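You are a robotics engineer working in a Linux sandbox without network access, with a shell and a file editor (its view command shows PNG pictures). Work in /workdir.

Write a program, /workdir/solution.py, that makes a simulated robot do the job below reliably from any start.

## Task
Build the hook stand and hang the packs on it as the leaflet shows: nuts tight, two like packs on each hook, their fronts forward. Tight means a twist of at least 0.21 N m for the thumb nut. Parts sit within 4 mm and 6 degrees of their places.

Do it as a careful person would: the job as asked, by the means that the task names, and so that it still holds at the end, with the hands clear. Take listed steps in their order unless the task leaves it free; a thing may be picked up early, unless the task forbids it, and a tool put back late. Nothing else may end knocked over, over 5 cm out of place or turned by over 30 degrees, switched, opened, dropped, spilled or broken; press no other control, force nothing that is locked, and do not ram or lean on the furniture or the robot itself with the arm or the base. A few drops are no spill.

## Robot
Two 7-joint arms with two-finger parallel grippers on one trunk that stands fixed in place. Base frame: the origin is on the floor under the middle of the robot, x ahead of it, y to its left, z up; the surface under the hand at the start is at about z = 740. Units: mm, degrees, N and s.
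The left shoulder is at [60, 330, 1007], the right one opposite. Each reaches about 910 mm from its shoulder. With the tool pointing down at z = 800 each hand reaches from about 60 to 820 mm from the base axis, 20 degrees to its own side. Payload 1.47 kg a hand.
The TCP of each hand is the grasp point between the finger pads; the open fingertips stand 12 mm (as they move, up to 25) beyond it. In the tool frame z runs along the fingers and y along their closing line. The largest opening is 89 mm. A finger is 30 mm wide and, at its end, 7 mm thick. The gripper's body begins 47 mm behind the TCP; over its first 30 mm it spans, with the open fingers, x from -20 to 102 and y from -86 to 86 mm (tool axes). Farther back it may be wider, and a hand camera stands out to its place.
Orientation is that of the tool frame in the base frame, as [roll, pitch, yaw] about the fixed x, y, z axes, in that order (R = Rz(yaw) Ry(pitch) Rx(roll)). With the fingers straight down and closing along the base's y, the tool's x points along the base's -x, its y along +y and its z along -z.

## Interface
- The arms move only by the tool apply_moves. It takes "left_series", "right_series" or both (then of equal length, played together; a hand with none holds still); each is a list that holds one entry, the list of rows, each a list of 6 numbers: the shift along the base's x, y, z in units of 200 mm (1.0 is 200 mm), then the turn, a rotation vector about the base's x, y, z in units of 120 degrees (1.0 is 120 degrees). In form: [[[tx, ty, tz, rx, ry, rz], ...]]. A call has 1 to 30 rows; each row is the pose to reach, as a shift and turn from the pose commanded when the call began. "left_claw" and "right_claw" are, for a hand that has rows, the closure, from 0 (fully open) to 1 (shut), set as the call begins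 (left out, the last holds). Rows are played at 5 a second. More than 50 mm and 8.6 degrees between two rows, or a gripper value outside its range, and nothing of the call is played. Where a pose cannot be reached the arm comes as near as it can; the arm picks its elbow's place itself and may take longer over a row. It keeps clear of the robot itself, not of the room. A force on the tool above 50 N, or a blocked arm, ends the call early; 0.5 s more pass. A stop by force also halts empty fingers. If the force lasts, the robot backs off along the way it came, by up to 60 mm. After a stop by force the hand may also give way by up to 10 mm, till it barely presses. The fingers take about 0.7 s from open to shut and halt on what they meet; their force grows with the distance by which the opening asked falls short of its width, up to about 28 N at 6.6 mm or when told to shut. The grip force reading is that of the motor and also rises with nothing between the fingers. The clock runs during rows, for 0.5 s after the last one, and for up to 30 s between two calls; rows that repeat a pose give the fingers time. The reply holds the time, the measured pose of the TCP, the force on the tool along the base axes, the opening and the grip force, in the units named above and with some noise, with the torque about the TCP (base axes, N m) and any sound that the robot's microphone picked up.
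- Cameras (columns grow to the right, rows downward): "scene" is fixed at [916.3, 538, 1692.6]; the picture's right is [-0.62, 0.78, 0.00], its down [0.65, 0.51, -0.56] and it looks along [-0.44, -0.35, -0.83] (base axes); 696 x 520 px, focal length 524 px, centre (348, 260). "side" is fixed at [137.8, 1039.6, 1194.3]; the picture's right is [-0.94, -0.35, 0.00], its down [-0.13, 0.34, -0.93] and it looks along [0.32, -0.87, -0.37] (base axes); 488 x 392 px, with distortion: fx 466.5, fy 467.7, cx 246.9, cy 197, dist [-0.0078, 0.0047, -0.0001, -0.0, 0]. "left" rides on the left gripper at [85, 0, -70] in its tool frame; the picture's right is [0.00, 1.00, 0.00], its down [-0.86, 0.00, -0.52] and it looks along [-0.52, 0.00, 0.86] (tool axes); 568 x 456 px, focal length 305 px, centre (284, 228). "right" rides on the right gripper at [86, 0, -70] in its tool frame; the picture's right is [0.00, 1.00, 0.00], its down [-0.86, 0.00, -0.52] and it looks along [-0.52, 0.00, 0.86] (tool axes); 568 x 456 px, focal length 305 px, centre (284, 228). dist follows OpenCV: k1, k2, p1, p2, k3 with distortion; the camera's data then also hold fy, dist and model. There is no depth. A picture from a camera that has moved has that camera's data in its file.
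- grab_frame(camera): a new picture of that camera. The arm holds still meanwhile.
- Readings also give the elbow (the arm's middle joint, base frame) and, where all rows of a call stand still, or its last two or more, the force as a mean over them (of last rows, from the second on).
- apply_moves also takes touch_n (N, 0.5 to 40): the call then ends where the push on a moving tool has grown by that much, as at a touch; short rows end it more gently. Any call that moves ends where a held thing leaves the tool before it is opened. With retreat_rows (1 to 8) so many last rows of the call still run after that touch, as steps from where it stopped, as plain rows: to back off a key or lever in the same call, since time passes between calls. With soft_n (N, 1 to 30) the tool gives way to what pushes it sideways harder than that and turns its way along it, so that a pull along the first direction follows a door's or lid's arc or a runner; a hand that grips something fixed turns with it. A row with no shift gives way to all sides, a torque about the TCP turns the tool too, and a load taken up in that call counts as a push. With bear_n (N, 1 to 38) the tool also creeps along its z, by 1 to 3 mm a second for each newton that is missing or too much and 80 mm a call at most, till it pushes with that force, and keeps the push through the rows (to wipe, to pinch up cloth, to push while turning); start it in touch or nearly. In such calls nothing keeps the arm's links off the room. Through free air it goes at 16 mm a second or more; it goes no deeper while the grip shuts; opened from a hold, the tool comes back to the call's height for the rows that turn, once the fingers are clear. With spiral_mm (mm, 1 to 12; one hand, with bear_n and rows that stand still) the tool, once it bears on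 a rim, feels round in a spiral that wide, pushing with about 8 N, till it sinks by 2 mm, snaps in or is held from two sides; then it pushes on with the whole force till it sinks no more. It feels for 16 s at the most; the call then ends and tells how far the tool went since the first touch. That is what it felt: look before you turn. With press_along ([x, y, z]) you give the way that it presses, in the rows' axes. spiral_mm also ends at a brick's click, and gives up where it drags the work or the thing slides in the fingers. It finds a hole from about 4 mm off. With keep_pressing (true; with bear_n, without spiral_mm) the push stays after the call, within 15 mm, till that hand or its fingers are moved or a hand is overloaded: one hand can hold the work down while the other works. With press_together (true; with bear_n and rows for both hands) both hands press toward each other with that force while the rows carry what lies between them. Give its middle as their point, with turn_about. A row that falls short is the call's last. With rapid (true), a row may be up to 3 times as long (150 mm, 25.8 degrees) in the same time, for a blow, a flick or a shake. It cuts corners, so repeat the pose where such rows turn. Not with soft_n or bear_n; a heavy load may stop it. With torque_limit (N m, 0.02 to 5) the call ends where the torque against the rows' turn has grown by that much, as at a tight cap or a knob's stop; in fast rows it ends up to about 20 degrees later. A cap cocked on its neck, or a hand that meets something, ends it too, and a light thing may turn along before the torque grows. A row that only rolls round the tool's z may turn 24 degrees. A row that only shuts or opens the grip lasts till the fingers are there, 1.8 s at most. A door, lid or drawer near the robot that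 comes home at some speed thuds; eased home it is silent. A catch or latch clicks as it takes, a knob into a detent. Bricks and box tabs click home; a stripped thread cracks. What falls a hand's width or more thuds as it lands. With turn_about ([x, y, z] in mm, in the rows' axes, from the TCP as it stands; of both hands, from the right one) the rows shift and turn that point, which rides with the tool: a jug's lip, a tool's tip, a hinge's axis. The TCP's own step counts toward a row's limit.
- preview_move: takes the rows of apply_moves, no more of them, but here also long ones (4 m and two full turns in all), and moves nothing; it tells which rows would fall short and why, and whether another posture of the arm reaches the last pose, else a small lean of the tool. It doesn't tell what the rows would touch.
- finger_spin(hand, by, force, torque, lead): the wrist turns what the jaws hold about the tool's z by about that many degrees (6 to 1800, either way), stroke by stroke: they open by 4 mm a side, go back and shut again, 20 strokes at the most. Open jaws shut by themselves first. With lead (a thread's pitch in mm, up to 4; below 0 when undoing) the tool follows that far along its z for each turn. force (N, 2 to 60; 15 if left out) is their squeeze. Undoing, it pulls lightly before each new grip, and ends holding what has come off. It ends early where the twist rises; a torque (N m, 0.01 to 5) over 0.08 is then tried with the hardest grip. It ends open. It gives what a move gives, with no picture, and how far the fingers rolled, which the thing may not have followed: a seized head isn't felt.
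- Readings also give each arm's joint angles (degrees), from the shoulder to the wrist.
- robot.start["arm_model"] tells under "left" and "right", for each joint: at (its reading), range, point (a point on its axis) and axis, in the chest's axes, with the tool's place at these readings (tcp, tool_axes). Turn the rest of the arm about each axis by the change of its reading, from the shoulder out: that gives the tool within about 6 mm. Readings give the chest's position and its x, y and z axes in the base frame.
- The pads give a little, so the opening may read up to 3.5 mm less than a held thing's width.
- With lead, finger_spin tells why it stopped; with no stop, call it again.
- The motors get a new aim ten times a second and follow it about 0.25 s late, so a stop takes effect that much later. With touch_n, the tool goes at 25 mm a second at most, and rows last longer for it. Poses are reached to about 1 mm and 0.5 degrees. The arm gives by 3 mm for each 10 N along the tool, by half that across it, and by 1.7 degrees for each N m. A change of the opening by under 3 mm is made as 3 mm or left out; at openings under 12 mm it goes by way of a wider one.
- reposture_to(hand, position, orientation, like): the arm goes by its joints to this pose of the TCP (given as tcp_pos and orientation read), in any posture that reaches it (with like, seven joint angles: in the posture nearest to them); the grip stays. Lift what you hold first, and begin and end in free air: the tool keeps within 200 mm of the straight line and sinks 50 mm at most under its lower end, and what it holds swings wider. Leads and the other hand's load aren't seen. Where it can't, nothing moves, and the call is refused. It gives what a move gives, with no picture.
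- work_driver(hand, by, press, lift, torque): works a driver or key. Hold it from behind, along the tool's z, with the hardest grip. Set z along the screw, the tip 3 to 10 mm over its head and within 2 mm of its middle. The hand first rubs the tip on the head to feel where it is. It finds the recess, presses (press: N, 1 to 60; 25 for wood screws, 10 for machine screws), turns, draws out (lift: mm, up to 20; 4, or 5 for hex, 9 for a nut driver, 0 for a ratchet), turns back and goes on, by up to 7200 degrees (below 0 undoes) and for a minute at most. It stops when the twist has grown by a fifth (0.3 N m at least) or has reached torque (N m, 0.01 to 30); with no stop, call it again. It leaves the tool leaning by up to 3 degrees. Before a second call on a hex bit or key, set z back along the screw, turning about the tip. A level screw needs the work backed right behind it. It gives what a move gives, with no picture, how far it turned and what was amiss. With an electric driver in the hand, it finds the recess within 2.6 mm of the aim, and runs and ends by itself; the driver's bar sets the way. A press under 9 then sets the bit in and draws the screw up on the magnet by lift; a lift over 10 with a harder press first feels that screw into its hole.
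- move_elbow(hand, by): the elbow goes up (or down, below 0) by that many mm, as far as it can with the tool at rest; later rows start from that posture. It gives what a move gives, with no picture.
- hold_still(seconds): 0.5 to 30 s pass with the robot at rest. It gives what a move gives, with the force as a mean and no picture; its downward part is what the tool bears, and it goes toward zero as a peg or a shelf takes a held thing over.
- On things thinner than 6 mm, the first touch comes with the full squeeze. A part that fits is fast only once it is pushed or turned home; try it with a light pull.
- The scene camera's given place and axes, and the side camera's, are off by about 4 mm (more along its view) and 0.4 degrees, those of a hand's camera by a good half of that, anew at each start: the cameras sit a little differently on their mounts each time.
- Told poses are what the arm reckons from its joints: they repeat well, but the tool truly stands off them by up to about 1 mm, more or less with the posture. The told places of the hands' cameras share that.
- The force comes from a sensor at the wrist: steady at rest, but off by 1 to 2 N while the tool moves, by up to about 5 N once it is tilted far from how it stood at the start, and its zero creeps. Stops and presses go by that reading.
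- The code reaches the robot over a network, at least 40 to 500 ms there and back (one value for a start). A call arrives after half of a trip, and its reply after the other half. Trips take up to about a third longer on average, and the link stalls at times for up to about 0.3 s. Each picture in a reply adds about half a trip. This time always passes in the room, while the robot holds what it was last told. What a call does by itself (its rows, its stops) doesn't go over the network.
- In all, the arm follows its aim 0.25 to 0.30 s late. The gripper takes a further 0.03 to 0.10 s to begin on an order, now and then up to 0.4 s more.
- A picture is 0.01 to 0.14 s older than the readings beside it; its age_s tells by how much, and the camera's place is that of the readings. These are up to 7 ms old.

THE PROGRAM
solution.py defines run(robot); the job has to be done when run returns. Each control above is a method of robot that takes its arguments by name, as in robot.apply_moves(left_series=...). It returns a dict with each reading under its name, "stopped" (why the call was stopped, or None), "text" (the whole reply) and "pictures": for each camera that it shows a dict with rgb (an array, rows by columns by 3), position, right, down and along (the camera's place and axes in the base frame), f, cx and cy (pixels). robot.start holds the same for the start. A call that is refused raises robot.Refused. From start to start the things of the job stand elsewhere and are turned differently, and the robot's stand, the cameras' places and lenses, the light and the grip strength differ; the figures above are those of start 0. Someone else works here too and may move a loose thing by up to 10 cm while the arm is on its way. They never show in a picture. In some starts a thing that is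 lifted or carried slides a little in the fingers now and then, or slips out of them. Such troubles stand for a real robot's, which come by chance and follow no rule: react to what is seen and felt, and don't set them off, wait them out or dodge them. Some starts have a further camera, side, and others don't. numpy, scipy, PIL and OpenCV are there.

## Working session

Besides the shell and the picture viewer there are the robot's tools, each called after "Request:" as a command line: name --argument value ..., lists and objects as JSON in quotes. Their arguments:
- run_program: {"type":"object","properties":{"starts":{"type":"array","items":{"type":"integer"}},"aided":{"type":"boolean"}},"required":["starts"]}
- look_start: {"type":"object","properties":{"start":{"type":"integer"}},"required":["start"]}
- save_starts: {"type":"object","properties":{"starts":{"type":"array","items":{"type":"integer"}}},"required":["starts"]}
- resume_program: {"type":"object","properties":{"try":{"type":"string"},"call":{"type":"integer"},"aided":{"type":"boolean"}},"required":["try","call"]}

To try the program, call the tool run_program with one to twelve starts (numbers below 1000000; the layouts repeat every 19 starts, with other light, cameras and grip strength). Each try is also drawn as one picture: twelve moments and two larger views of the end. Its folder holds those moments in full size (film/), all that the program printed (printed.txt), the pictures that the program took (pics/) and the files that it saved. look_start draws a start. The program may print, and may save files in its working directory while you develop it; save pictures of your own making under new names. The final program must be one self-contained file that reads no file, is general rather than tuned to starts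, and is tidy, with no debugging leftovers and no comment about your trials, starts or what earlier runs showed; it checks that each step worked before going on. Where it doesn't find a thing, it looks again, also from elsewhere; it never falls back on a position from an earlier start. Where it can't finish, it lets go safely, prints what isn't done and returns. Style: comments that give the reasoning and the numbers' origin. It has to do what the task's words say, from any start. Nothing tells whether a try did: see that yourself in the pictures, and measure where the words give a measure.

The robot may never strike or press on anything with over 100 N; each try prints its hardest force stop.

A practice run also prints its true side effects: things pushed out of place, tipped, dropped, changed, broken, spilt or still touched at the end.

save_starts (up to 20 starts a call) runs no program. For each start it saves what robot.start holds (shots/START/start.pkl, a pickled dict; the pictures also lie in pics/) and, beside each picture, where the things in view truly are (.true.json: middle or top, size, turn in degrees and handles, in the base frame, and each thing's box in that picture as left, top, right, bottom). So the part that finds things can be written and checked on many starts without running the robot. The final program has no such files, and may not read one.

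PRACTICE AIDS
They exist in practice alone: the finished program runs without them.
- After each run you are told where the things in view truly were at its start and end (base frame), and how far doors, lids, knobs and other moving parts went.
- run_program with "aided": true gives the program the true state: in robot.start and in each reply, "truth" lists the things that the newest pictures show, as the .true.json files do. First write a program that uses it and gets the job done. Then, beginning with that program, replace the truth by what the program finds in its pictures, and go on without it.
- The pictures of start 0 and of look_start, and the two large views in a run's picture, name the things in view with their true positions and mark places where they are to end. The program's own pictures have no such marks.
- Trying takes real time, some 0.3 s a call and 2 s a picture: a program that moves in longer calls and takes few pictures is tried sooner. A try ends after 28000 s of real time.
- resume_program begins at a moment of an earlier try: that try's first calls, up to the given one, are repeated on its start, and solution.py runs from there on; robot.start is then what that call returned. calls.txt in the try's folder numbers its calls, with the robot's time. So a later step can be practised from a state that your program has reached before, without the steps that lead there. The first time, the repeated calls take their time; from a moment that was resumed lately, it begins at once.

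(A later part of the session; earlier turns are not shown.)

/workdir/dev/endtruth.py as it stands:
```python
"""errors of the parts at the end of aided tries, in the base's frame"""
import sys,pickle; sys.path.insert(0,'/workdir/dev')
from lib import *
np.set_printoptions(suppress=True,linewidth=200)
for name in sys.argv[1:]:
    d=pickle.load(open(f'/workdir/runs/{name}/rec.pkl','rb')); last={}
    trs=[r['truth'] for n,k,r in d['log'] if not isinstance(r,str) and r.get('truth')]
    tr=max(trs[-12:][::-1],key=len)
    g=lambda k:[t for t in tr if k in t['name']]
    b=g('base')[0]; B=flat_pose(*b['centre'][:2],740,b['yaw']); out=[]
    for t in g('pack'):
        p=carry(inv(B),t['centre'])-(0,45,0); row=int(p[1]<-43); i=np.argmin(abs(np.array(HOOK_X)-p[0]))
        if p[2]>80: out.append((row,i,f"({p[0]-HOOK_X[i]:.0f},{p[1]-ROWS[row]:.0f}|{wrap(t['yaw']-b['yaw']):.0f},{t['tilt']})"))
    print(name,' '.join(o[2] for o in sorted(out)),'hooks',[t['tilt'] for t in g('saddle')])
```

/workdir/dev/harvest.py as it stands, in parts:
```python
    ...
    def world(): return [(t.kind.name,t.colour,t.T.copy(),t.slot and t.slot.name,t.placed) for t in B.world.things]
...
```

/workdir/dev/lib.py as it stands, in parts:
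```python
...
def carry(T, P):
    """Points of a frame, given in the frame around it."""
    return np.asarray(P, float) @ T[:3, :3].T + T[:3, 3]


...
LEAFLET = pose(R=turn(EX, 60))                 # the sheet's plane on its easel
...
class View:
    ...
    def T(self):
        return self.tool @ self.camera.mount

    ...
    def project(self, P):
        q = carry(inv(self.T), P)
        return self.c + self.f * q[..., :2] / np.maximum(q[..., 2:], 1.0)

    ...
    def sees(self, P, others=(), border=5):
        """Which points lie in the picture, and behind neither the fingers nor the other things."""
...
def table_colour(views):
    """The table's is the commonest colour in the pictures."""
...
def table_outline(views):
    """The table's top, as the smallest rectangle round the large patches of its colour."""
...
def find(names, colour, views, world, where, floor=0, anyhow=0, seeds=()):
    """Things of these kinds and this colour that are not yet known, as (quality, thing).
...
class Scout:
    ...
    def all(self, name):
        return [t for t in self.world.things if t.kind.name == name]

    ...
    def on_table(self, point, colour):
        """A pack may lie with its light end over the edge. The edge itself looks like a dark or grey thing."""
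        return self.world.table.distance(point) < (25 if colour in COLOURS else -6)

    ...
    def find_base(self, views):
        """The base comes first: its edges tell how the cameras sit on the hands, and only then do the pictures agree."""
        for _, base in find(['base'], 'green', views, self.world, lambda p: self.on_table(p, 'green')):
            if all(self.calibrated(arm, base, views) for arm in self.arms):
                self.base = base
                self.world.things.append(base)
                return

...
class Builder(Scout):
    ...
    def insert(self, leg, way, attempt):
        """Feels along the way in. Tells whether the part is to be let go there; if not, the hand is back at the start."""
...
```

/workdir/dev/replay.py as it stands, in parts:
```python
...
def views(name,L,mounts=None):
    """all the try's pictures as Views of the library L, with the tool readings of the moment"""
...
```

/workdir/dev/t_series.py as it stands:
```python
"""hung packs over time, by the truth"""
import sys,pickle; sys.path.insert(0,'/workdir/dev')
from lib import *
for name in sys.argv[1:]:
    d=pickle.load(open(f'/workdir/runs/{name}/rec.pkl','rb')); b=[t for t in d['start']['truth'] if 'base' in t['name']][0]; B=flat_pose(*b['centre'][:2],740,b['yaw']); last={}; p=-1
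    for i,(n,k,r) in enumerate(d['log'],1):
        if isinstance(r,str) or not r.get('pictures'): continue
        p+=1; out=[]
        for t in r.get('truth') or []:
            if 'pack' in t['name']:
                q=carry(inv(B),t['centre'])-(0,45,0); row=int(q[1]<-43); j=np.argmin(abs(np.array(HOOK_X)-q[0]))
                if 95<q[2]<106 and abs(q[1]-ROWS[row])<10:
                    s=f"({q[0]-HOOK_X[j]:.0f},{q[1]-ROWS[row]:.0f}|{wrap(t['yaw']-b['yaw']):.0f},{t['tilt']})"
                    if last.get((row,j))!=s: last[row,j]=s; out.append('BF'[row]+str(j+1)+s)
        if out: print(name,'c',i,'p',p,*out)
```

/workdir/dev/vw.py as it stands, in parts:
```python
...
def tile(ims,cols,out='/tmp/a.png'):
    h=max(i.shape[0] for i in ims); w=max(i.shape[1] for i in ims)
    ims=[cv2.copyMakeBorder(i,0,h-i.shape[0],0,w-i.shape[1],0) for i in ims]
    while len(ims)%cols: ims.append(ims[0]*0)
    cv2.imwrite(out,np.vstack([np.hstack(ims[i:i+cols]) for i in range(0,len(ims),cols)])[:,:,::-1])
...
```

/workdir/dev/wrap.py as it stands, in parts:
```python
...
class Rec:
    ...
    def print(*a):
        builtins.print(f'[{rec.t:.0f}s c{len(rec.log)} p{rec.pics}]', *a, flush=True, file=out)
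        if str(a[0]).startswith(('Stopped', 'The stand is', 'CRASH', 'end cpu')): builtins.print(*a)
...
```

```bash
cd /workdir && cat src/f_plan.py | tail -n +331
```

```text
class Grips:
    """All ways to hold one kind of thing, and the ways (best first) to lay it on the table between two grips.

    A family of grips is (points between the pads, the closing line, the width, {(offset, reach): cost}, a further cost).
    The fingers come from any side of the closing line; their ends reach so far past the point, and stand off it sideways.
    Only sure grips put a part in its place; makeshift ones get it out of a corner or turn it over.
    """

    def __init__(self, kind, stations, sure, makeshift):
        self.kind, self.stations, self.all, self.sure = kind, stations, [], 0
        for families, step in ((sure, 7.5), (makeshift, 15.0)):
            self.sure = len(self.all)
            for (points, axis, width, holds, extra), a, side in itertools.product(families, np.arange(0, 360, step), (1, -1)):
                y, z = side * axis, turn(axis, a) @ (EY if axis is EZ else -EZ)
                R = np.c_[np.cross(y, z), y, z]
                self.all += [Grip(pose(point + R @ (offset, 0, reach - fingertip(width)), R), width, cost + extra)
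                             for point, ((offset, reach), cost) in itertools.product(points, holds.items())]
        self.along = np.array([g.G[:3, 2] for g in self.all])
        self.corners = np.array([carry(g.G, hand_shape(g.width + 7)[0].V) for g in self.all], np.float32)
        self.costs = np.array([g.cost for g in self.all])
        self.answers = {}

    def leaning(self, T, steepest):
        """For each twin of the pose and each grip, the cost of the hand's lean; inf if it is too steep or in the table."""
        costs = []
        for S in (T @ S for S in self.kind.alike):
            tilt = np.degrees(np.arccos(np.clip(-self.along @ S[2, :3], -1, 1)))
            free = tilt < steepest + 1
            free[free] = (self.corners[free] @ S[2, :3]).min(1) + S[2, 3] > TABLE + SNUG
            costs.append(np.where(free, 0.12 * tilt + 0.001 * tilt ** 2, np.inf))
        return np.array(costs)

    def fits(self, grip):
        """Whether the fingers get there without meeting the rest of the thing."""
        if grip not in self.answers:
            self.answers[grip] = all(gap(hand_shape(grip.width + spare)[0], backed(grip.G, back), self.kind.shape, np.eye(4), 2) > 1.3
                                     for spare, back in ((4, 0), (16, 0), (10, 15), (10, 35)))
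        return self.answers[grip]


def grid(xs, ys, zs):
    return np.array(list(itertools.product(xs, ys, zs)), float)


def central(costs):
    return {(0, reach): cost for reach, cost in costs.items()}


# The pads' ends and corners reach where a leaning hand cannot go deeper. They always cover 4 mm round the point.
BY_THE_TIPS = {(0, 9): 0, (0, 4): 1.5, (10, 9): 1, (-10, 9): 1, (10, 4): 2.5, (-10, 4): 2.5}
# A bar on its ribs falls on its side once it is tipped by over 30 degrees.
TIPPING_OVER = turn(EX, 135)
# Hanging packs are 14 mm apart, so only the fingers' thin last 7.5 mm may go between them, and hardly open there.
GRIPS = {g.kind: g for g in (
    Grips(KINDS['post'], [lying(EX)],
          [([(0, 0, 110)], EX, 16, central({12: 0}), 0), (grid([0], (-4, 4), (118, 88)), EX, 16, BY_THE_TIPS, 3)],
          [(grid([0], (-4, 4), (8, 35, 62)), EX, 16, BY_THE_TIPS, 6)]),
    Grips(KINDS['bar'], [lying(EZ), lying(EY), TIPPING_OVER, lying(-EZ)],
          [([(0, 0, 10)], EY, 16, central({6.5: 0, 2: 2}), 0), (grid([18.5], (-3, 3), [12.1]), EZ, 24.2, BY_THE_TIPS, 3)],
          [(grid((0, 66), [0], (4, 16)), EY, 16, BY_THE_TIPS, 6), (grid([84.5], (-4, 4), [12.1]), EZ, 24.2, BY_THE_TIPS, 8)]),
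    Grips(KINDS['nut'], [lying(EZ), lying(EX), lying(-EZ)],
          [([(0, 0, 11.5)], EY, 27, central({7: 0, 3: 2.5}), 0)],
          [(grid([0], [0], (8.5, 14.5)), EY, 27, BY_THE_TIPS, 3), ([(0, 0, 9)], EZ, NUT_TOP, BY_THE_TIPS, 8)]),
    Grips(KINDS['hook'], [lying(up) for up in (EZ, EX, -EX, -EY, -EZ)],
          [([(0, 0, 21)], EY, 22.8, central({8.5: 0, 2: 2, -4: 4}), 0), (grid([0], (0, 5.5), [25]), EX, 19.8, central({12: 0, 5: 1, 0: 3}), 3)],
          [(grid((-6, 6), [0], (5, 16, 27.5)), EY, 22.8, BY_THE_TIPS, 5), (grid([0], (-7, 7), [27]), EX, 19.8, BY_THE_TIPS, 5),
           (grid([0], (-10, 10), (5, 15)), EX, 19.8, BY_THE_TIPS, 8)]
          + [([(0, -30, 6.9), (0, -56, 7.8)], axis, 2 * WIRE_R, BY_THE_TIPS, 10) for axis in (EX, EZ)]),
    Grips(KINDS['pack'], [lying(up) for up in (EZ, EY, -EY, EX, -EX)],
          [([(0, -5, 64.5)], EX, 51.8, central({10: 0, 4: 0.5, 1: 6}), 0), ([(0, -9, 64.5)], EX, 51.8, central({4: 1, 1: 6.5}), 0),
           ([(0, 0, 50)], EX, 51.8, central({5: 3, -4: 5}), 0), ([(0, 0, 45)], EY, 21.8, central({10: 3, 0: 5}), 0)],
          [(grid([0], (-6, 6), (8, 36, 64)), EX, 51.8, BY_THE_TIPS, 6), (grid((-20, 20), [0], (8, 36, 64)), EY, 21.8, BY_THE_TIPS, 6)]))}


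class Leg:
    """One arm takes a thing with one grip and brings it to a goal."""

    def __init__(self, arm, thing, grip, goal, take, give):
        self.arm, self.thing, self.grip, self.goal = arm, thing, grip, goal
        take_cost, self.before, self.wide, self.hover, self.away = take
        give_cost, self.after, self.release = give
        self.cost = grip.cost + take_cost + give_cost + (0 if goal.mates else 0.5 * goal.spare)


def cheapest(legs):
    return min(filter(None, legs), key=lambda leg: leg.cost, default=None)


class Planner:
    """Ways to move one thing. Costs are roughly seconds, with more for leaning, tight or awkward grips."""

    def __init__(self, world, thing, arm_costs, failures):
        self.world, self.thing, self.kind, self.arm_costs, self.failures = world, thing, thing.kind, arm_costs, failures
        self.grips, self.answers = GRIPS[thing.kind], {}

    def once(self, key, work):
        if key not in self.answers:
            self.answers[key] = work()
        return self.answers[key]

    def leaning(self, place):
        """Grips.leaning at a pose or a goal. Slots, and a hook that is caught in the rail, need a sure grip."""
        T, steepest, sure = (place, STEEPEST, False) if isinstance(place, np.ndarray) else (place.poses()[-1], place.steepest, place.mates)
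        if place is self.thing.T and self.world.caught(self.thing):
            steepest, sure = 15, True
        costs = self.once((T[2].round(3).tobytes(), steepest), lambda: self.grips.leaning(T, steepest))
        return np.where(np.arange(costs.shape[1]) < self.grips.sure, costs, np.inf) if sure else costs

    def room(self, opening, poses):
        return self.world.hand_room(opening, poses, [self.thing], 6.0)

    def cramp(self, room, in_slot):
        """The cost of having little room. Between hanging packs it means that a neighbour is brushed."""
        return (6 - room) * (3.0 if in_slot and self.kind.shape is PACK else 0.8)

    def postures(self, arm, grip, poses, leaning, spares):
        """(cost, twin) for each of the part's like turns in which the hand has room, and the arm reaches all these poses."""
        found = []
        for i in np.flatnonzero(np.isfinite(leaning)):
            cost, tools = leaning[i], [T @ self.kind.alike[i] @ grip.G for T in poses]
            if len(found) < 4 and all(self.once((tools[-1].tobytes(), spare), lambda: self.room(grip.width + spare, tools[-1:])) >= SNUG
                                      for spare in spares):
                for tool in tools:
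                    q = arm.joints.solve(tool)
                    if q is None or self.world.arm_room(arm, q) < 0:
                        break
                    cost += (0.12 * max(abs(q[6]) - 135, 0) + 0.004 * abs(q[6]) + 0.15 * max(60 - q[3], 0)) / len(poses)
                    cost += 5 * sum(a is arm and np.all(np.less(apart(F, tool), (60, 20))) for a, F in self.failures)
                else:
                    found.append((cost, self.kind.alike[i]))
        return sorted(found, key=lambda f: f[0])

    def take(self, arm, grip, T, leaning):
        """(cost, twin, opening, hover distance, the hand's first steps with the thing) for taking it at T, or None."""
        slot = self.thing.slot if T is self.thing.T else None
        for cost, S in self.postures(arm, grip, [T], leaning, (7, 0))[:4]:
            tool = T @ S @ grip.G
            # A part leaves its slot the way it came. A thing under the hooks is drawn out low.
            exits = ([(HOVER, [P[:3, 3] - T[:3, 3] for P in slot.poses()[-2::-1]])] if slot else [(HOVER, [42 * EZ])]
                     + [(130, [8 * EZ, 8 * EZ - far * unit(tool[:3, 2] * (1, 1, 0))]) for far in (60, 130) if tool[2, 2] > -0.95])
            spares = [(6, 0)] if slot and self.kind.shape is PACK else [(16, 0), (10, 1.5), (7, 3)]
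            for (hover, away), (spare, tight) in itertools.product(exits, spares):
                out = line([tool] + [shifted(tool, d) for d in away], 15)
                if not (slot or self.once((T.tobytes(), np.round(away).tobytes()), lambda: self.comes_out(T, away))):
                    continue
                room = min(self.room(grip.width + spare, line([backed(tool, hover + 15), tool], 15)), self.room(grip.width, out))
                if room >= SNUG and all(arm.joints.solve(P, 6) is not None for P in (backed(tool, hover), out[-1])) and self.grips.fits(grip):
                    return cost + tight + self.cramp(room, slot) + 0.02 * norm(away[-1][:2]), S, grip.width + spare, hover, away
        return None

    def comes_out(self, T, away):
        """Whether the thing is free after these steps, with nothing over it, and meets nothing on the level part of them."""
        steps = [shifted(T, d) for d in away]
        above = [shifted(steps[-1], z * EZ) for z in range(0, 101, 20)]
        return (self.world.gap(self.kind.shape, above, [self.thing], 6) > 2
                and self.world.gap(self.kind.shape, line(steps, 10), [self.thing], 6) > -1)

    def give(self, arm, grip, goal, leaning):
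        """(cost, twin, opening) for bringing the thing to the goal and letting go, or None."""
        poses = goal.carried()
        built = [t for t in self.world.things if t.slot and goal.mates] + [self.thing]
        if self.once(goal, lambda: self.world.gap(self.kind.shape, poses, built, 25)) < (2 if goal.mates else 25):
            return None
        for cost, S in self.postures(arm, grip, [poses[0], poses[-1]], leaning, (0,))[:4]:
            tools = [P @ S @ grip.G for P in poses]
            room = self.room(grip.width, line(tools[::-1], 15) + tools[-1:])
            if room < SNUG or arm.joints.solve(backed(tools[-1], HOVER), 6) is None or not self.grips.fits(grip):
                continue
            for spare, tight in [(4.5, 0.5)] if goal.mates and self.kind.shape is PACK else [(12, 0), (6.5, 0.5)]:
                out = self.room(grip.width + spare, line([backed(tools[-1], HOVER + 15), tools[-1]], 15))
                if min(room, out) >= (SNUG if tight else min(room, 5)):
                    return cost + tight + self.cramp(min(room, out), goal.mates), S, grip.width + spare
        return None

    def ask(self, arm, i, place, leaning):
        """take at a pose or give at a goal, worked out once only."""
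        question, key = (self.take, place.tobytes()) if isinstance(place, np.ndarray) else (self.give, place)
        return self.once((arm, i, key), lambda: question(arm, self.grips.all[i], place, leaning[:, i]))

    def possible(self, place):
        """Whether any grip takes the thing at this pose, or gives it at this goal."""
        leaning = self.leaning(place)
        costs = leaning.min(0) + self.grips.costs
        return any(self.ask(arm, i, place, leaning) for i in np.argsort(costs)[:np.isfinite(costs).sum()] for arm in self.arm_costs)

    def leg(self, T, goal):
        """The cheapest leg from the pose T to the goal, or None."""
        here, there, end = self.leaning(T), self.leaning(goal), goal.poses()[-1]
        least = self.grips.costs + here.min(0) + there.min(0)
        arms = [arm for arm in self.arm_costs if self.nearby(arm, T) and self.nearby(arm, end)]
        options = [(least[i] + self.arm_costs[arm], i, arm) for i in np.flatnonzero(np.isfinite(least)) for arm in arms]
        # What will be asked again comes first: the present pose, or else the slot. Any one spot is not worth a long search.
        questions = [(T, here), (goal, there)][::-1 if T is not self.thing.T and goal.mates else 1]
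        best, patience = None, np.inf if T is self.thing.T and goal.mates else 40
        for cost, i, arm in sorted(options, key=lambda o: o[0]):
            if patience <= 0 or (best and cost > best.cost - 1):
                break
            if self.ask(arm, i, *questions[0]):
                patience -= 1
                if self.ask(arm, i, *questions[1]):
                    leg = Leg(arm, self.thing, self.grips.all[i], goal, self.ask(arm, i, T, here), self.ask(arm, i, goal, there))
                    leg.cost += self.arm_costs[arm]
                    best = cheapest([best, leg])
        return best

    @staticmethod
    def nearby(arm, T):
        return norm((T[:3, 3] - arm.joints.shoulder)[:2]) < 960 and arm.side * T[1, 3] > -330

    def spots(self, xy, R):
        """The thing lying at xy in this way, at all headings that differ."""
        for yaw in range(0, 360 // len(self.kind.alike) if abs(R[2, 2]) > 0.99 else 360, 30):
            T = self.kind.resting(turn(EZ, yaw) @ R, xy, TABLE)
            if self.world.table.distance(carry(T, self.kind.shape.V)).max() < -25:
                yield Spot(T)

    def legs_to(self, T, xy, R):
        turning = angle(T[2, :3], R[2]) > 45
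        return filter(None, (self.leg(T, Spot(spot.T, spare)) for spot in self.spots(xy, R) for spare in (0, 6)[:1 + turning]))

    def detour(self, slot):
        """A leg to a spot from which the slot can be reached; or else to one from which a better way of lying can."""
        thing, stations = self.thing, self.grips.stations
        for rank, R in enumerate(stations):
            found = []
            near = [thing.middle, (480, 0, TABLE) if rank else slot.poses()[0][:3, 3]]
            for n, xy in enumerate(itertools.islice(self.world.spots(thing, near), 4 if rank else 12)):
                for first in sorted(self.legs_to(thing.T, xy, R), key=lambda leg: leg.cost)[:3 if rank else 12]:
                    onward = (leg for better in stations[:rank] for leg in self.legs_to(first.goal.T, xy, better))
                    second = first if R is TIPPING_OVER else self.leg(first.goal.T, slot) or next(onward, None)
                    found += [(first.cost + second.cost + n, first)] if second else []
                if found and (n or rank):
                    break
            if found:
                return min(found, key=lambda f: f[0])[1]
        return None

    def first_leg(self, slot):
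        """The next leg toward the slot, or None."""
        return (self.leg(self.thing.T, slot) or self.detour(slot)) if self.possible(slot) and self.possible(self.thing.T) else None

    def aside(self, shun):
        """A leg to a free spot away from these points, where the thing lies as well as it can."""
        places = list(itertools.islice(self.world.spots(self.thing, [self.thing.middle], shun), 6))
        legs = (cheapest(self.legs_to(self.thing.T, xy, R)) for R in self.grips.stations for xy in places)
        return next(filter(None, legs), None)

    def flat_tops(self):
        """Points on the thing's top with 8 mm of level surface round them."""
        span, origin = np.arange(-self.kind.radius, self.kind.radius + 8, 4) - 4, self.thing.middle + 2000 * EZ
        rays = grid(span, span, [-2000])
        P = origin + np.minimum(self.kind.shape.entry(self.thing.T, origin, rays), 2)[:, None] * rays
        z = P[:, 2].reshape(len(span), -1)
        return P[((ndimage.maximum_filter(z, 3) - ndimage.minimum_filter(z, 3) < 3) & (z > TABLE + 10)).ravel()]

    def strokes(self):
        """(cost, shift) for the straight slides that leave more room round the thing for a hand, best first."""
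        thing, world = self.thing, self.world

        def cramped(d):
            P = thing.middle + d + np.outer((25, 70, 130), EZ)
            room = np.min([t.shape.distance(carry(inv(t.T), P)) for t in world.known(thing) if t.shape not in (BASE, BOARD)], 0)
            far = min(norm((P[0] - arm.joints.shoulder)[:2]) for arm in self.arm_costs) - 650
            return np.maximum(80 - room, 0).mean() + max(far, 0) + max(world.table.distance(P[0]) + 60, 0)

        raised = shifted(thing.T, 2 * EZ)
        least = min(world.gap(thing.shape, [raised], [thing]), 1) - 0.7
        shifts = [far * turn(EZ, a)[:, 0] for a in range(0, 360, 15) for far in (30, 60, 110)]
        return sorted(((0.5 * cramped(d) + 0.02 * norm(d), d) for d in shifts if cramped(d) < cramped(0 * EZ) - 5
                       and world.gap(thing.shape, line([raised, shifted(raised, d)], 8), [thing]) > least), key=lambda s: s[0])

    def drag(self):
        """A leg in which the shut fingertips press on the thing and draw it into the open; they need less room than a grip."""
        thing, tops, strokes, best = self.thing, self.flat_tops(), self.strokes(), None
        if not (len(tops) and strokes):
            return None
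        corners = grid((-15, 15), (-7, 7), [fingertip(0)])
        for tilt, bearing, roll, bold in itertools.product((0, 15, 30, 45, 60, 70), range(0, 360, 20), range(0, 360, 45), (0, 0.5, 2)):
            R = turn(EZ, bearing) @ turn(EY, tilt) @ tool_axes(roll)
            # The hand comes from this bearing. It presses on the middle if it can, and else on the near edge.
            toward = tops - thing.middle
            point = tops[np.argmin(norm(toward[:, :2]) - bold * toward @ turn(EZ, bearing)[:, 0] * 2)]
            heights = corners @ R[2]
            tool = pose(point - R @ corners[heights < heights.min() + 1].mean(0), R)
            over, cost = shifted(tool, 12 * EZ), 0.12 * tilt + 0.1 * norm((point - thing.middle)[:2])
            coming = line([backed(over, 130), over], 15)
            if (best and cost + strokes[0][0] > best.cost - 1) or self.room(0, [tool]) < 3 or self.world.hand_room(0, coming[::-1], (), 4) < 3:
                continue
            for arm, (more, d) in itertools.product(self.arm_costs, strokes[:20]):
                total, ends = cost + more + self.arm_costs[arm], [coming[0], tool, shifted(tool, d), shifted(coming[4], d)]
                total += 5 * sum(a is arm and np.all(np.less(apart(F, tool), (60, 20))) for a, F in self.failures)
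                if (best is None or total < best.cost) and all(self.reaches(arm, T) for T in ends) and self.room(0, line(ends[1:], 12)) >= 3:
                    best = Leg(arm, thing, Grip(inv(thing.T) @ tool, 0), Spot(shifted(thing.T, d)), (total, np.eye(4), 0, 115, [d]), (0, np.eye(4), 0))
        return best

    def reaches(self, arm, T):
        q = self.once((arm, T.tobytes()), lambda: arm.joints.solve(T, 6))
        return q is not None and self.world.arm_room(arm, q) > 0

    def lay_down(self, arm):
        """A leg to a free spot for the thing as the arm now holds it."""
        grip = Grip(arm.load.G, arm.load.width)
        self.grips.answers[grip] = True
        for xy in self.world.spots(self.thing, [self.thing.middle]):
            legs = []
            for rank, R in enumerate(self.grips.stations + self.kind.rests):
                for spot in self.spots(xy, R):
                    tilts = np.array([angle((spot.T @ S @ grip.G)[:3, 2], -EZ) for S in self.kind.alike])
                    give = self.give(arm, grip, spot, np.where(tilts < STEEPEST, 0.12 * tilts + 6 * rank, np.inf))
                    legs += [Leg(arm, self.thing, grip, spot, (0,) * 5, give)] if give else []
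            if legs:
                return cheapest(legs)
        return None
```

```bash
cd /workdir && cat src/e_arm.py
```

```text
# ---------------------------------------------------------------- the arms

class Trouble(Exception):
    """A step did not go as planned."""


def split(R):
    """A tool orientation as a lean from straight down (a rotation vector) and a spin about the vertical."""
    lean = unit(np.cross(-EZ, R[:, 2])) * angle(-EZ, R[:, 2])
    return lean, heading((from_rotvec(-lean) @ R @ DOWN)[:, 0])


def tool_axes(spin, lean=(0, 0, 0)):
    return from_rotvec(lean) @ turn(EZ, spin) @ DOWN


def backed(T, distance):
    """The tool drawn back along its fingers."""
    return shifted(T, -distance * T[:3, 2])


class Kinematics:
    """The arm's joints, from the model that the robot gives."""

    WRIST = 247.0                # from the TCP back to the wrist's height, by that model

    def __init__(self, model, chest, side):
        self.side = side
        self.at = np.array(model['at'], float)
        self.low, self.high = np.array(model['range'], float).T
        self.points = carry(chest, model['point'])
        self.axes = unit(model['axis']) @ chest[:3, :3].T
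        self.cross = np.array([np.cross(np.eye(3), a) for a in self.axes])
        self.tool = chest @ pose(model['tcp'], Rotation.from_matrix(np.transpose(model['tool_axes'])).as_matrix())
        self.shoulder = self.points[0]
        # The first joint reads 0 when the arm points straight ahead; it may count either way round.
        self.sense = np.sign(self.axes[0][2])

    def forward(self, q):
        """The tool's pose, and each joint's place and axis."""
        a = np.radians(q - self.at)[:, None, None]
        turns = np.eye(3) + np.sin(a) * self.cross + (1 - np.cos(a)) * (self.cross @ self.cross)
        R, p, points, axes = np.eye(3), np.zeros(3), [], []
        for Q, point, axis in zip(turns, self.points, self.axes):
            points.append(R @ point + p)
            axes.append(R @ axis)
            R = R @ Q
            p = points[-1] - R @ point
        return pose(p, R) @ self.tool, np.array(points), np.array(axes)

    def converge(self, T, q):
        """Joint angles near q that reach T with the elbow as upright as may be, or None."""
        q = np.array(q, float)
        for _ in range(30):
            now, points, axes = self.forward(q)
            error = np.r_[(T[:3, 3] - now[:3, 3]) / 300, np.radians(rotvec(T[:3, :3] @ now[:3, :3].T))]
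            if norm(error) < 3e-3:
                return q
            J = np.c_[np.cross(axes, now[:3, 3] - points) / 300, axes].T
            J[:, 2] *= 0.2
            step = J.T @ np.linalg.solve(J @ J.T + (1e-4 + 0.02 * norm(error)) * np.eye(6), error)
            step[2] *= 0.2
            q += np.degrees(step) * min(1.0, 0.5 / np.abs(step).max())
            q[3] = max(q[3], 30.0)
        return None

    def solve(self, T, margin=10.0):
        """An elbow-up posture for the pose, off the joints' ends, the trunk and the other arm's side; or None."""
        wrist = backed(T, self.WRIST)[:3, 3]
        if not 190 + margin < norm(wrist - self.shoulder) < 745 - 2 * margin:
            return None
        if min(norm(wrist[:2] - xy) for xy in (0, self.shoulder[:2] * (1, -1))) < 210 + 2 * margin or self.side * T[1, 3] < 2 * margin - 300:
            return None
        a = heading(wrist - self.shoulder)
        # The last joint is at its end when the camera's side of the hand faces the shoulder.
        first = self.sense * a, 10, 0, 110, 0, 60, self.sense * wrap(a - split(T[:3, :3])[1] - 180)
        q = self.converge(T, first)
        if q is not None:
            q[[4, 6]] = wrap(q[[4, 6]])
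        if q is None or q[3] < 30 + margin or np.any(q < self.low + margin) or np.any(q > self.high - margin):
            return None
        return q

    def polar(self, T, q=None):
        """A pose as radius, bearing, height, roll and lean about the shoulder. Even steps in these suit the joints."""
        lean, spin = split(T[:3, :3])
        d = T[:3, 3] - self.shoulder
        a, last = heading(d), 0 if q is None else self.sense * q[6]
        return np.r_[norm(d[:2]), a, T[2, 3], last + wrap(a - spin - 180 - last), (turn(EZ, -a) @ lean)[:2]]

    def unpolar(self, u):
        R = turn(EZ, u[1])
        return pose(self.shoulder * (1, 1, 0) + R @ (u[0], 0, u[2]), R @ tool_axes(-180 - u[3], (u[4], u[5], 0)))

    @staticmethod
    def rows_between(u, v):
        """How many rows the way takes, a little under the 50 mm and 8.6 degrees that one may have."""
        d = v - u
        mm = norm([d[0], np.radians(d[1]) * max(u[0], v[0]), d[2]])
        return max(mm / 46, np.hypot(d[1] - d[3], norm(d[4:]) + abs(np.radians(d[1])) * max(norm(u[4:]), norm(v[4:]))) / 7.6)


class Load:
    """What a hand holds: G is the tool's pose in the thing's frame."""

    def __init__(self, thing, G, width):
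        self.thing, self.G, self.width = thing, G, width


class Dropped(Trouble):
    def __init__(self, thing):
        super().__init__(f'the {thing} slipped out of the fingers')
        self.thing = thing


class Arm:
    def __init__(self, robot, name):
        self.robot, self.name = robot, name
        self.side = 1 if name == 'left' else -1
        start = robot.start
        chest = pose(start['chest position'], np.transpose(start['chest axes']))
        self.joints = Kinematics(start['arm_model'][name], chest, self.side)
        self.camera, self.load = Camera(), None
        # Beside its shoulder and above everything, the hand is out of the other one's way.
        self.parking = pose((300, 560 * self.side, 1080), tool_axes(100 * self.side))
        self.read(start)
        self.aim, self.arrivals = self.T.copy(), 0

    def read(self, reply):
        n = self.name
        self.T = pose(reply[n + '_tcp_pos'], Rotation.from_euler('xyz', reply[n + '_orientation'], degrees=True).as_matrix())
        self.q = np.array(reply[n + '_joint angles'], float)
        self.opening, self.stopped = reply[n + '_opening'], reply['stopped'] or ''
        if self.load:
            self.load.thing.T = self.T @ inv(self.load.G)

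    def call(self, tool, **arguments):
        """Any tool that moves this arm by itself."""
        self.read(getattr(self.robot, tool)(hand=self.name, **arguments))
        self.aim, self.arrivals = self.T.copy(), 0

    def series(self, poses):
        """The poses as rows, in their units of 200 mm and 120 degrees; the turns count on past half a turn."""
        rows, last = [], np.zeros(3)
        for T in poses:
            v = rotvec(T[:3, :3] @ self.aim[:3, :3].T)
            last = min(v, v - 360 * unit(v), key=lambda w: norm(w - last))
            rows.append(np.r_[(T[:3, 3] - self.aim[:3, 3]) / 200, last / 120].tolist())
        return {self.name + '_series': [rows]}

    def gets_through(self, poses):
        picked = np.linspace(len(poses) - 1, 0, min(len(poses), 30)).round().astype(int)[::-1]
        try:
            return 'every row is in reach' in self.robot.preview_move(**self.series([poses[i] for i in picked]))['text']
        except self.robot.Refused:
            return False

    def play(self, poses, opening=None, **options):
        """One call of apply_moves through these poses. Tells whether the last one was reached."""
        if opening is not None:
            options[self.name + '_claw'] = float(np.clip(1 - opening / OPEN, 0, 1))
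        self.read(self.robot.apply_moves(**self.series(poses), **options))
        distance, twist = apart(self.T, poses[-1])
        arrived = not self.stopped and distance < 5 and twist < 3
        # Rows count from the commanded pose, which is not told. After a stop it is near the measured one,
        # and from then on the mean of the readings in free air gives it.
        if not arrived or 'bear_n' in options:
            self.aim, self.arrivals = self.T.copy(), 0
        elif 'touch_n' in options or opening is not None:
            self.aim = poses[-1]
        else:
            self.arrivals += 1
            self.aim = between(poses[-1], self.T, max(1 / self.arrivals, 0.25))
        # The pads give by 3.5 mm at the most, so a narrower grip is empty.
        if self.load and ('left the tool' in self.stopped or self.opening < max(self.load.width - 5.5, 0.6)):
            thing, self.load = self.load.thing, None
            raise Dropped(thing)
        return arrived

    def follow(self, poses, **options):
        """Plays any number of rows, and one more for the arm to catch up."""
        poses = poses + poses[-1:]
        while poses:
            # Rows are turns from the call's first pose, so a call must stay short of half a turn.
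            n = next((i for i, T in enumerate(poses[:30]) if apart(T, self.aim)[1] > 160), 30)
            if not self.play(poses[:n], **options):
                return False
            poses = poses[n:]
        return True

    def move(self, *targets, pace=20.0, **options):
        """Goes straight to each target in turn, pace mm a row."""
        return self.follow(line([self.aim, *targets], pace), **options)

    def grip(self, opening):
        self.play([self.aim] * 2, opening)

    def open_to(self, opening):
        if abs(opening - self.opening) > 1.5:
            self.grip(opening)

    def reposture(self, T):
        q = self.joints.solve(T, 0)
        try:
            self.call('reposture_to', position=T[:3, 3].tolist(), **({} if q is None else {'like': q.tolist()}),
                      orientation=Rotation.from_matrix(T[:3, :3]).as_euler('xyz', degrees=True).tolist())
        except self.robot.Refused:
            return False
        return apart(self.T, T)[0] < 5

    def look(self):
        picture = self.robot.grab_frame(camera=self.name)['pictures'][self.name]
        return View(self.camera, picture, self.T[:3, 3], self.opening)
```

```bash
cd /workdir && python3 dev/endtruth.py $(ls runs | grep ^029_ | grep -v 321); python3 dev/t_series.py 029_start309; sed -n 20,45p runs/029_start309/log.txt
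```

```text
029_start304 (1,1|0,1) (0,1|-1,1) (-0,0|0,1) (1,0|0,1) (1,1|0,1) (1,2|0,1) (0,0|0,1) (0,1|0,1) hooks [3, 3, 3, 3]
029_start307 (1,-0|0,1) (1,0|0,1) (1,-1|0,1) (1,-1|-1,1) (1,-1|1,1) (1,-1|-1,1) (1,1|0,1) (1,-1|0,1) hooks [3, 3, 3, 3]
029_start308 (0,-1|0,1) (0,0|0,1) (1,-1|0,1) (-1,0|0,1) (0,-1|0,1) (0,0|0,1) (-0,0|0,1) (0,0|0,1) hooks [3, 3, 3, 3]
029_start309 (0,-2|1,1) (0,-0|0,1) (0,-2|0,1) (-1,-1|1,1) (1,1|0,1) (1,-0|1,1) (1,-2|0,1) (-1,0|1,1) hooks [3, 3, 3, 3]
029_start310 (-1,-1|-1,1) (1,0|0,1) (1,-0|1,1) (-0,0|0,1) (-0,-1|1,1) (1,-1|0,1) (1,-0|0,1) (0,0|0,1) hooks [3, 3, 3, 3]
029_start311 (0,-0|0,1) (0,0|0,1) (-0,1|0,1) (1,-1|0,1) (-0,2|0,1) (1,0|-1,1) (-0,-0|-1,1) (-0,-1|-1,1) hooks [3, 3, 3, 3]
029_start312 (1,-2|0,1) (2,-2|0,1) (1,-0|1,1) (2,-0|1,1) (0,-2|0,1) (1,-1|1,1) (1,-0|0,1) (2,1|1,1) hooks [3, 3, 3, 3]
029_start313 (1,-1|1,1) (0,-1|0,1) (-0,-0|0,1) (0,-0|1,1) (1,-1|0,1) (1,-3|1,1) (-0,0|0,1) (1,1|0,1) hooks [4, 4, 4, 4]
029_start316 (1,-0|1,1) (-1,-0|-1,1) (0,-1|-1,1) (1,-2|0,1) (1,0|0,1) (1,-1|-1,1) (-0,-3|-1,1) (0,-2|-1,1) hooks [3, 3, 3, 3]
029_start317 (-1,-3|1,1) (-0,-2|1,1) (-0,-1|0,1) (-0,-0|0,1) (-1,-2|1,1) (0,-2|1,1) (-1,-0|1,1) (0,-0|1,1) hooks [3, 3, 3, 3]
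029_start322 (-1,0|0,1) (1,-1|0,1) (0,-1|0,1) (-1,-1|0,1) (-1,-1|1,1) (1,-1|0,1) (0,-0|-1,1) (-1,0|0,1) hooks [3, 3, 3, 3]
029_start309 c 365 p 80 B1(0,-2|1,1)
029_start309 c 394 p 86 B2(0,-0|0,1)
029_start309 c 423 p 92 B3(0,-2|0,1)
029_start309 c 453 p 98 B4(-1,-1|1,1)
029_start309 c 493 p 107 F1(1,2|0,1) B1(0,-1|1,1)
029_start309 c 531 p 116 F1(1,1|0,1) B1(0,-2|1,1) F2(1,-0|1,1)
029_start309 c 565 p 124 F3(1,-2|0,1)
029_start309 c 599 p 132 F4(-1,0|1,1)
[729s c288 p66] left hook [473. 388. 748.] -> hook 3 cost 2.7 tilts 0 0 G [ 0.  0. 37.] cpu 69
[764s c311 p70] The hook 3 sits 0.7 mm and 0.3 degrees off its place.
[771s c317 p72] left hook [264. 196. 740.] -> hook 4 cost 4.5 tilts 7 8 G [-2.  0. 37.] cpu 71
[807s c339 p76] The hook 4 sits 1.2 mm and 0.7 degrees off its place.
[816s c345 p78] left pink pack [ 343. -253.  740.] -> back pink pack cost 4.3 tilts 7 9 G [  0. -11.  83.] cpu 78
[867s c368 p82] The back pink pack sits 1.4 mm and 0.6 degrees off its place.
[876s c374 p84] left yellow pack [ 279. -149.  740.] -> back yellow pack cost 2.1 tilts 0 1 G [ 0. -9. 83.] cpu 85
[923s c397 p88] The back yellow pack sits 0.9 mm and 0.7 degrees off its place.
[931s c403 p90] left blue pack [ 443. -199.  740.] -> back blue pack cost 2.0 tilts 0 1 G [ 0. -9. 83.] cpu 89
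[973s c426 p94] The back blue pack sits 1.6 mm and 0.8 degrees off its place.
[982s c432 p96] left purple pack [596.  -2. 740.] -> back purple pack cost 5.8 tilts 0 1 G [ 0. -9. 83.] cpu 97
[1032s c456 p100] The back purple pack sits 1.6 mm and 0.6 degrees off its place.
[1048s c465 p102] The hook 1 sits 0.8 mm and 3.9 degrees off its place.
[1056s c471 p104] right pink pack [ 365. -436.  740.] -> front pink pack cost 1.0 tilts 0 1 G [ 0. -5. 77.] cpu 101
[1082s c485 p107]    in hand [ 1.   0.2 -1.7] [ 0.  -1.8  0.1] True
[1100s c497 p109] The front pink pack sits 2.1 mm and 0.3 degrees off its place.
[1105s c503 p111] The hook 2 sits 0.8 mm and 3.8 degrees off its place.
[1112s c509 p113] right yellow pack [ 467. -259.  740.] -> front yellow pack cost 4.2 tilts 0 1 G [ 0. -5. 83.] cpu 107
[1142s c523 p116]    in hand [-0.2 -0.1 -0.1] [-0.1  3.2  0.1] True
[1157s c534 p118] The front yellow pack sits 0.2 mm and 0.5 degrees off its place.
[1163s c540 p120] The hook 3 sits 0.6 mm and 3.3 degrees off its place.
[1170s c546 p122] right blue pack [ 400. -323.  740.] -> front blue pack cost 5.2 tilts 0 1 G [ 0. -5. 83.] cpu 114
[1208s c568 p126] The front blue pack sits 1.3 mm and 0.3 degrees off its place.
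[1214s c574 p128] The hook 4 sits 1.4 mm and 3.5 degrees off its place.
[1220s c580 p130] right purple pack [ 527. -241.  740.] -> front purple pack cost 3.6 tilts 0 1 G [ 0. -5. 83.] cpu 119
[1260s c602 p134] The front purple pack sits 0.5 mm and 0.4 degrees off its place.
```

View /workdir/runs/029_start317/film.png

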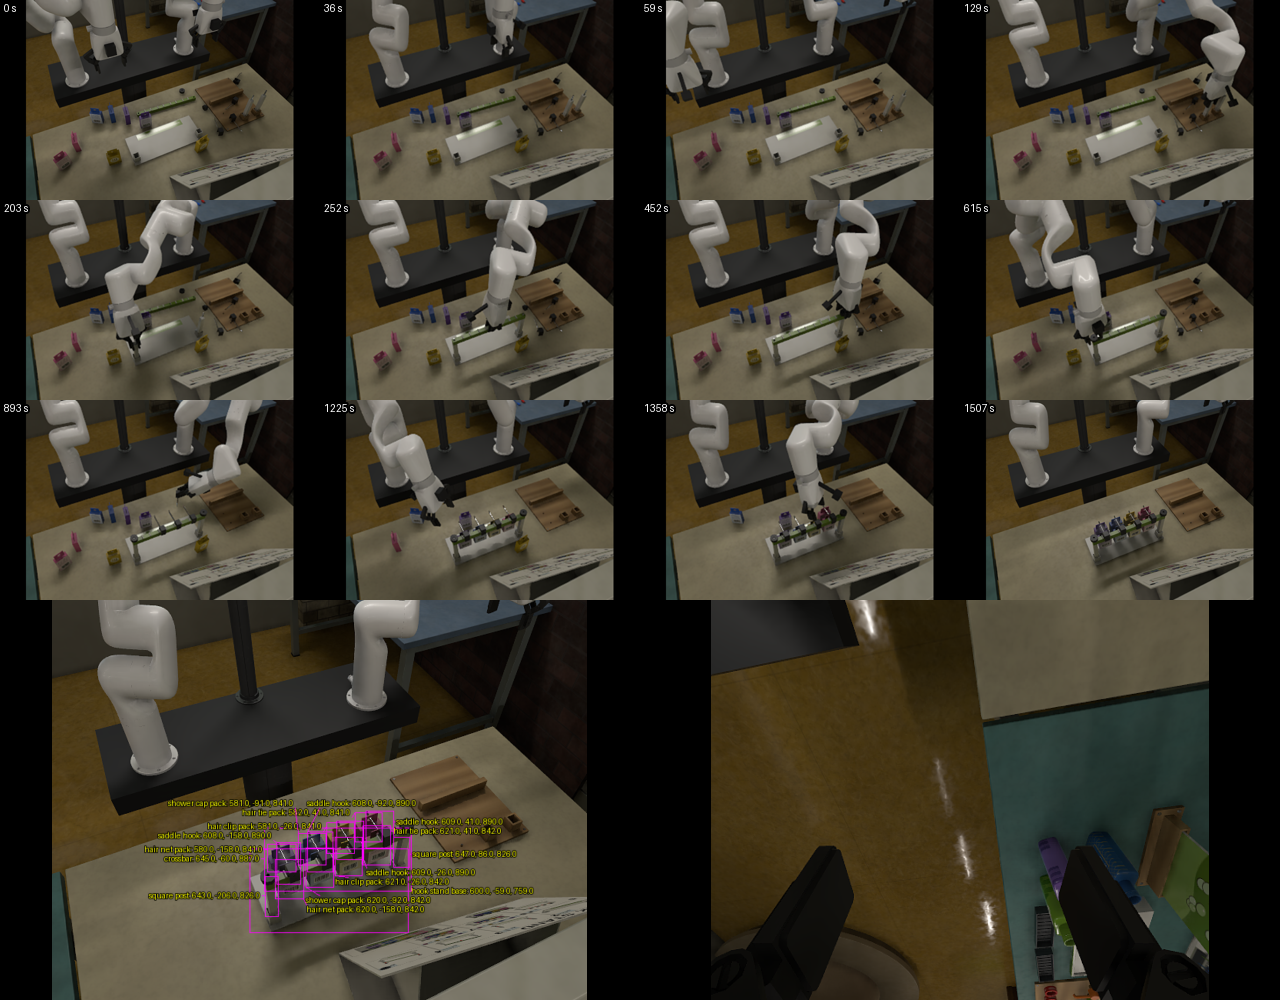

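```bash
cd /workdir && ls runs/029_start317/film start0 start0/pics pics | head -80; cat start0/pics/000_scene.json | head -c 3000
```

```text
pics:

runs/029_start317/film:
00_0s.png
01_36s.png
02_59s.png
03_129s.png
04_203s.png
05_252s.png
06_452s.png
07_615s.png
08_893s.png
09_1225s.png
10_1358s.png
11_1507s.png

start0:
pics

start0/pics:
000_left.json
000_left.png
000_right.json
000_right.png
000_scene.json
000_scene.png
000_side.json
000_side.png
{"position": [916.3, 538.0, 1692.6], "right": [-0.6218, 0.7832, 0.0], "down": [0.6467, 0.5134, -0.564], "along": [-0.4417, -0.3507, -0.8258], "f": 524.5, "cx": 348.0, "cy": 260.0, "age_s": 0.077}
```

```bash
cd /workdir && cat > /tmp/t5.py <<'EOF'
import sys; sys.path.insert(0,'/workdir/dev')
from t_stock import *
import itertools
acc=[]
for name in sys.argv[1:]:
    vs,cams,R=views(name,L); start=R.start
    class S: pass
    S.start=start; B=Builder(S)
    for a in B.arms: a.camera=cams[a.name]; a.camera.table=table_colour([v for v in vs[:20] if v.name==a.name])
    B.world.table=table_outline(vs[:20]); B.find_base(vs[:20])
    q,e=find(['easel'],'green',vs[:20],B.world,lambda p:B.on_table(p,'green'))[0]
    F=e.T@LEAFLET
    xs,ys=np.arange(15,190,.125),np.arange(92,10,-.125)
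    P=carry(F,np.stack([*np.meshgrid(xs,ys),np.zeros((len(ys),len(xs)))],-1))
    c=carry(F,[(22,17,0),(181,17,0),(181,85,0),(22,85,0),(100,50,0),(60,50,0),(140,50,0)])
    for v in vs:
        if v.sees(c).all():
            uv=v.project(c[:4]); area=cv2.contourArea(np.float32(uv))
            acc.append((area,name,v.call,cv2.remap(v.rgb,*np.float32(v.project(P)).transpose(2,0,1),cv2.INTER_CUBIC)))
acc.sort(key=lambda a:-a[0]); print([(round(a[0]),a[1],a[2]) for a in acc[:8]])
pickle.dump(acc[:30],open('/tmp/leaf.pkl','wb'))
tile([gam(a[3],.7) for a in acc[:2]],1)
EOF
python3 /tmp/t5.py 029_start308 029_start317 029_start313 029_start322 029_start316
```

```text
[(15128, '029_start317', 299), (13288, '029_start317', 465), (13162, '029_start317', 588), (12837, '029_start316', 216), (12181, '029_start322', 600), (12151, '029_start317', 150), (10837, '029_start317', 185), (10584, '029_start317', 347)]
```

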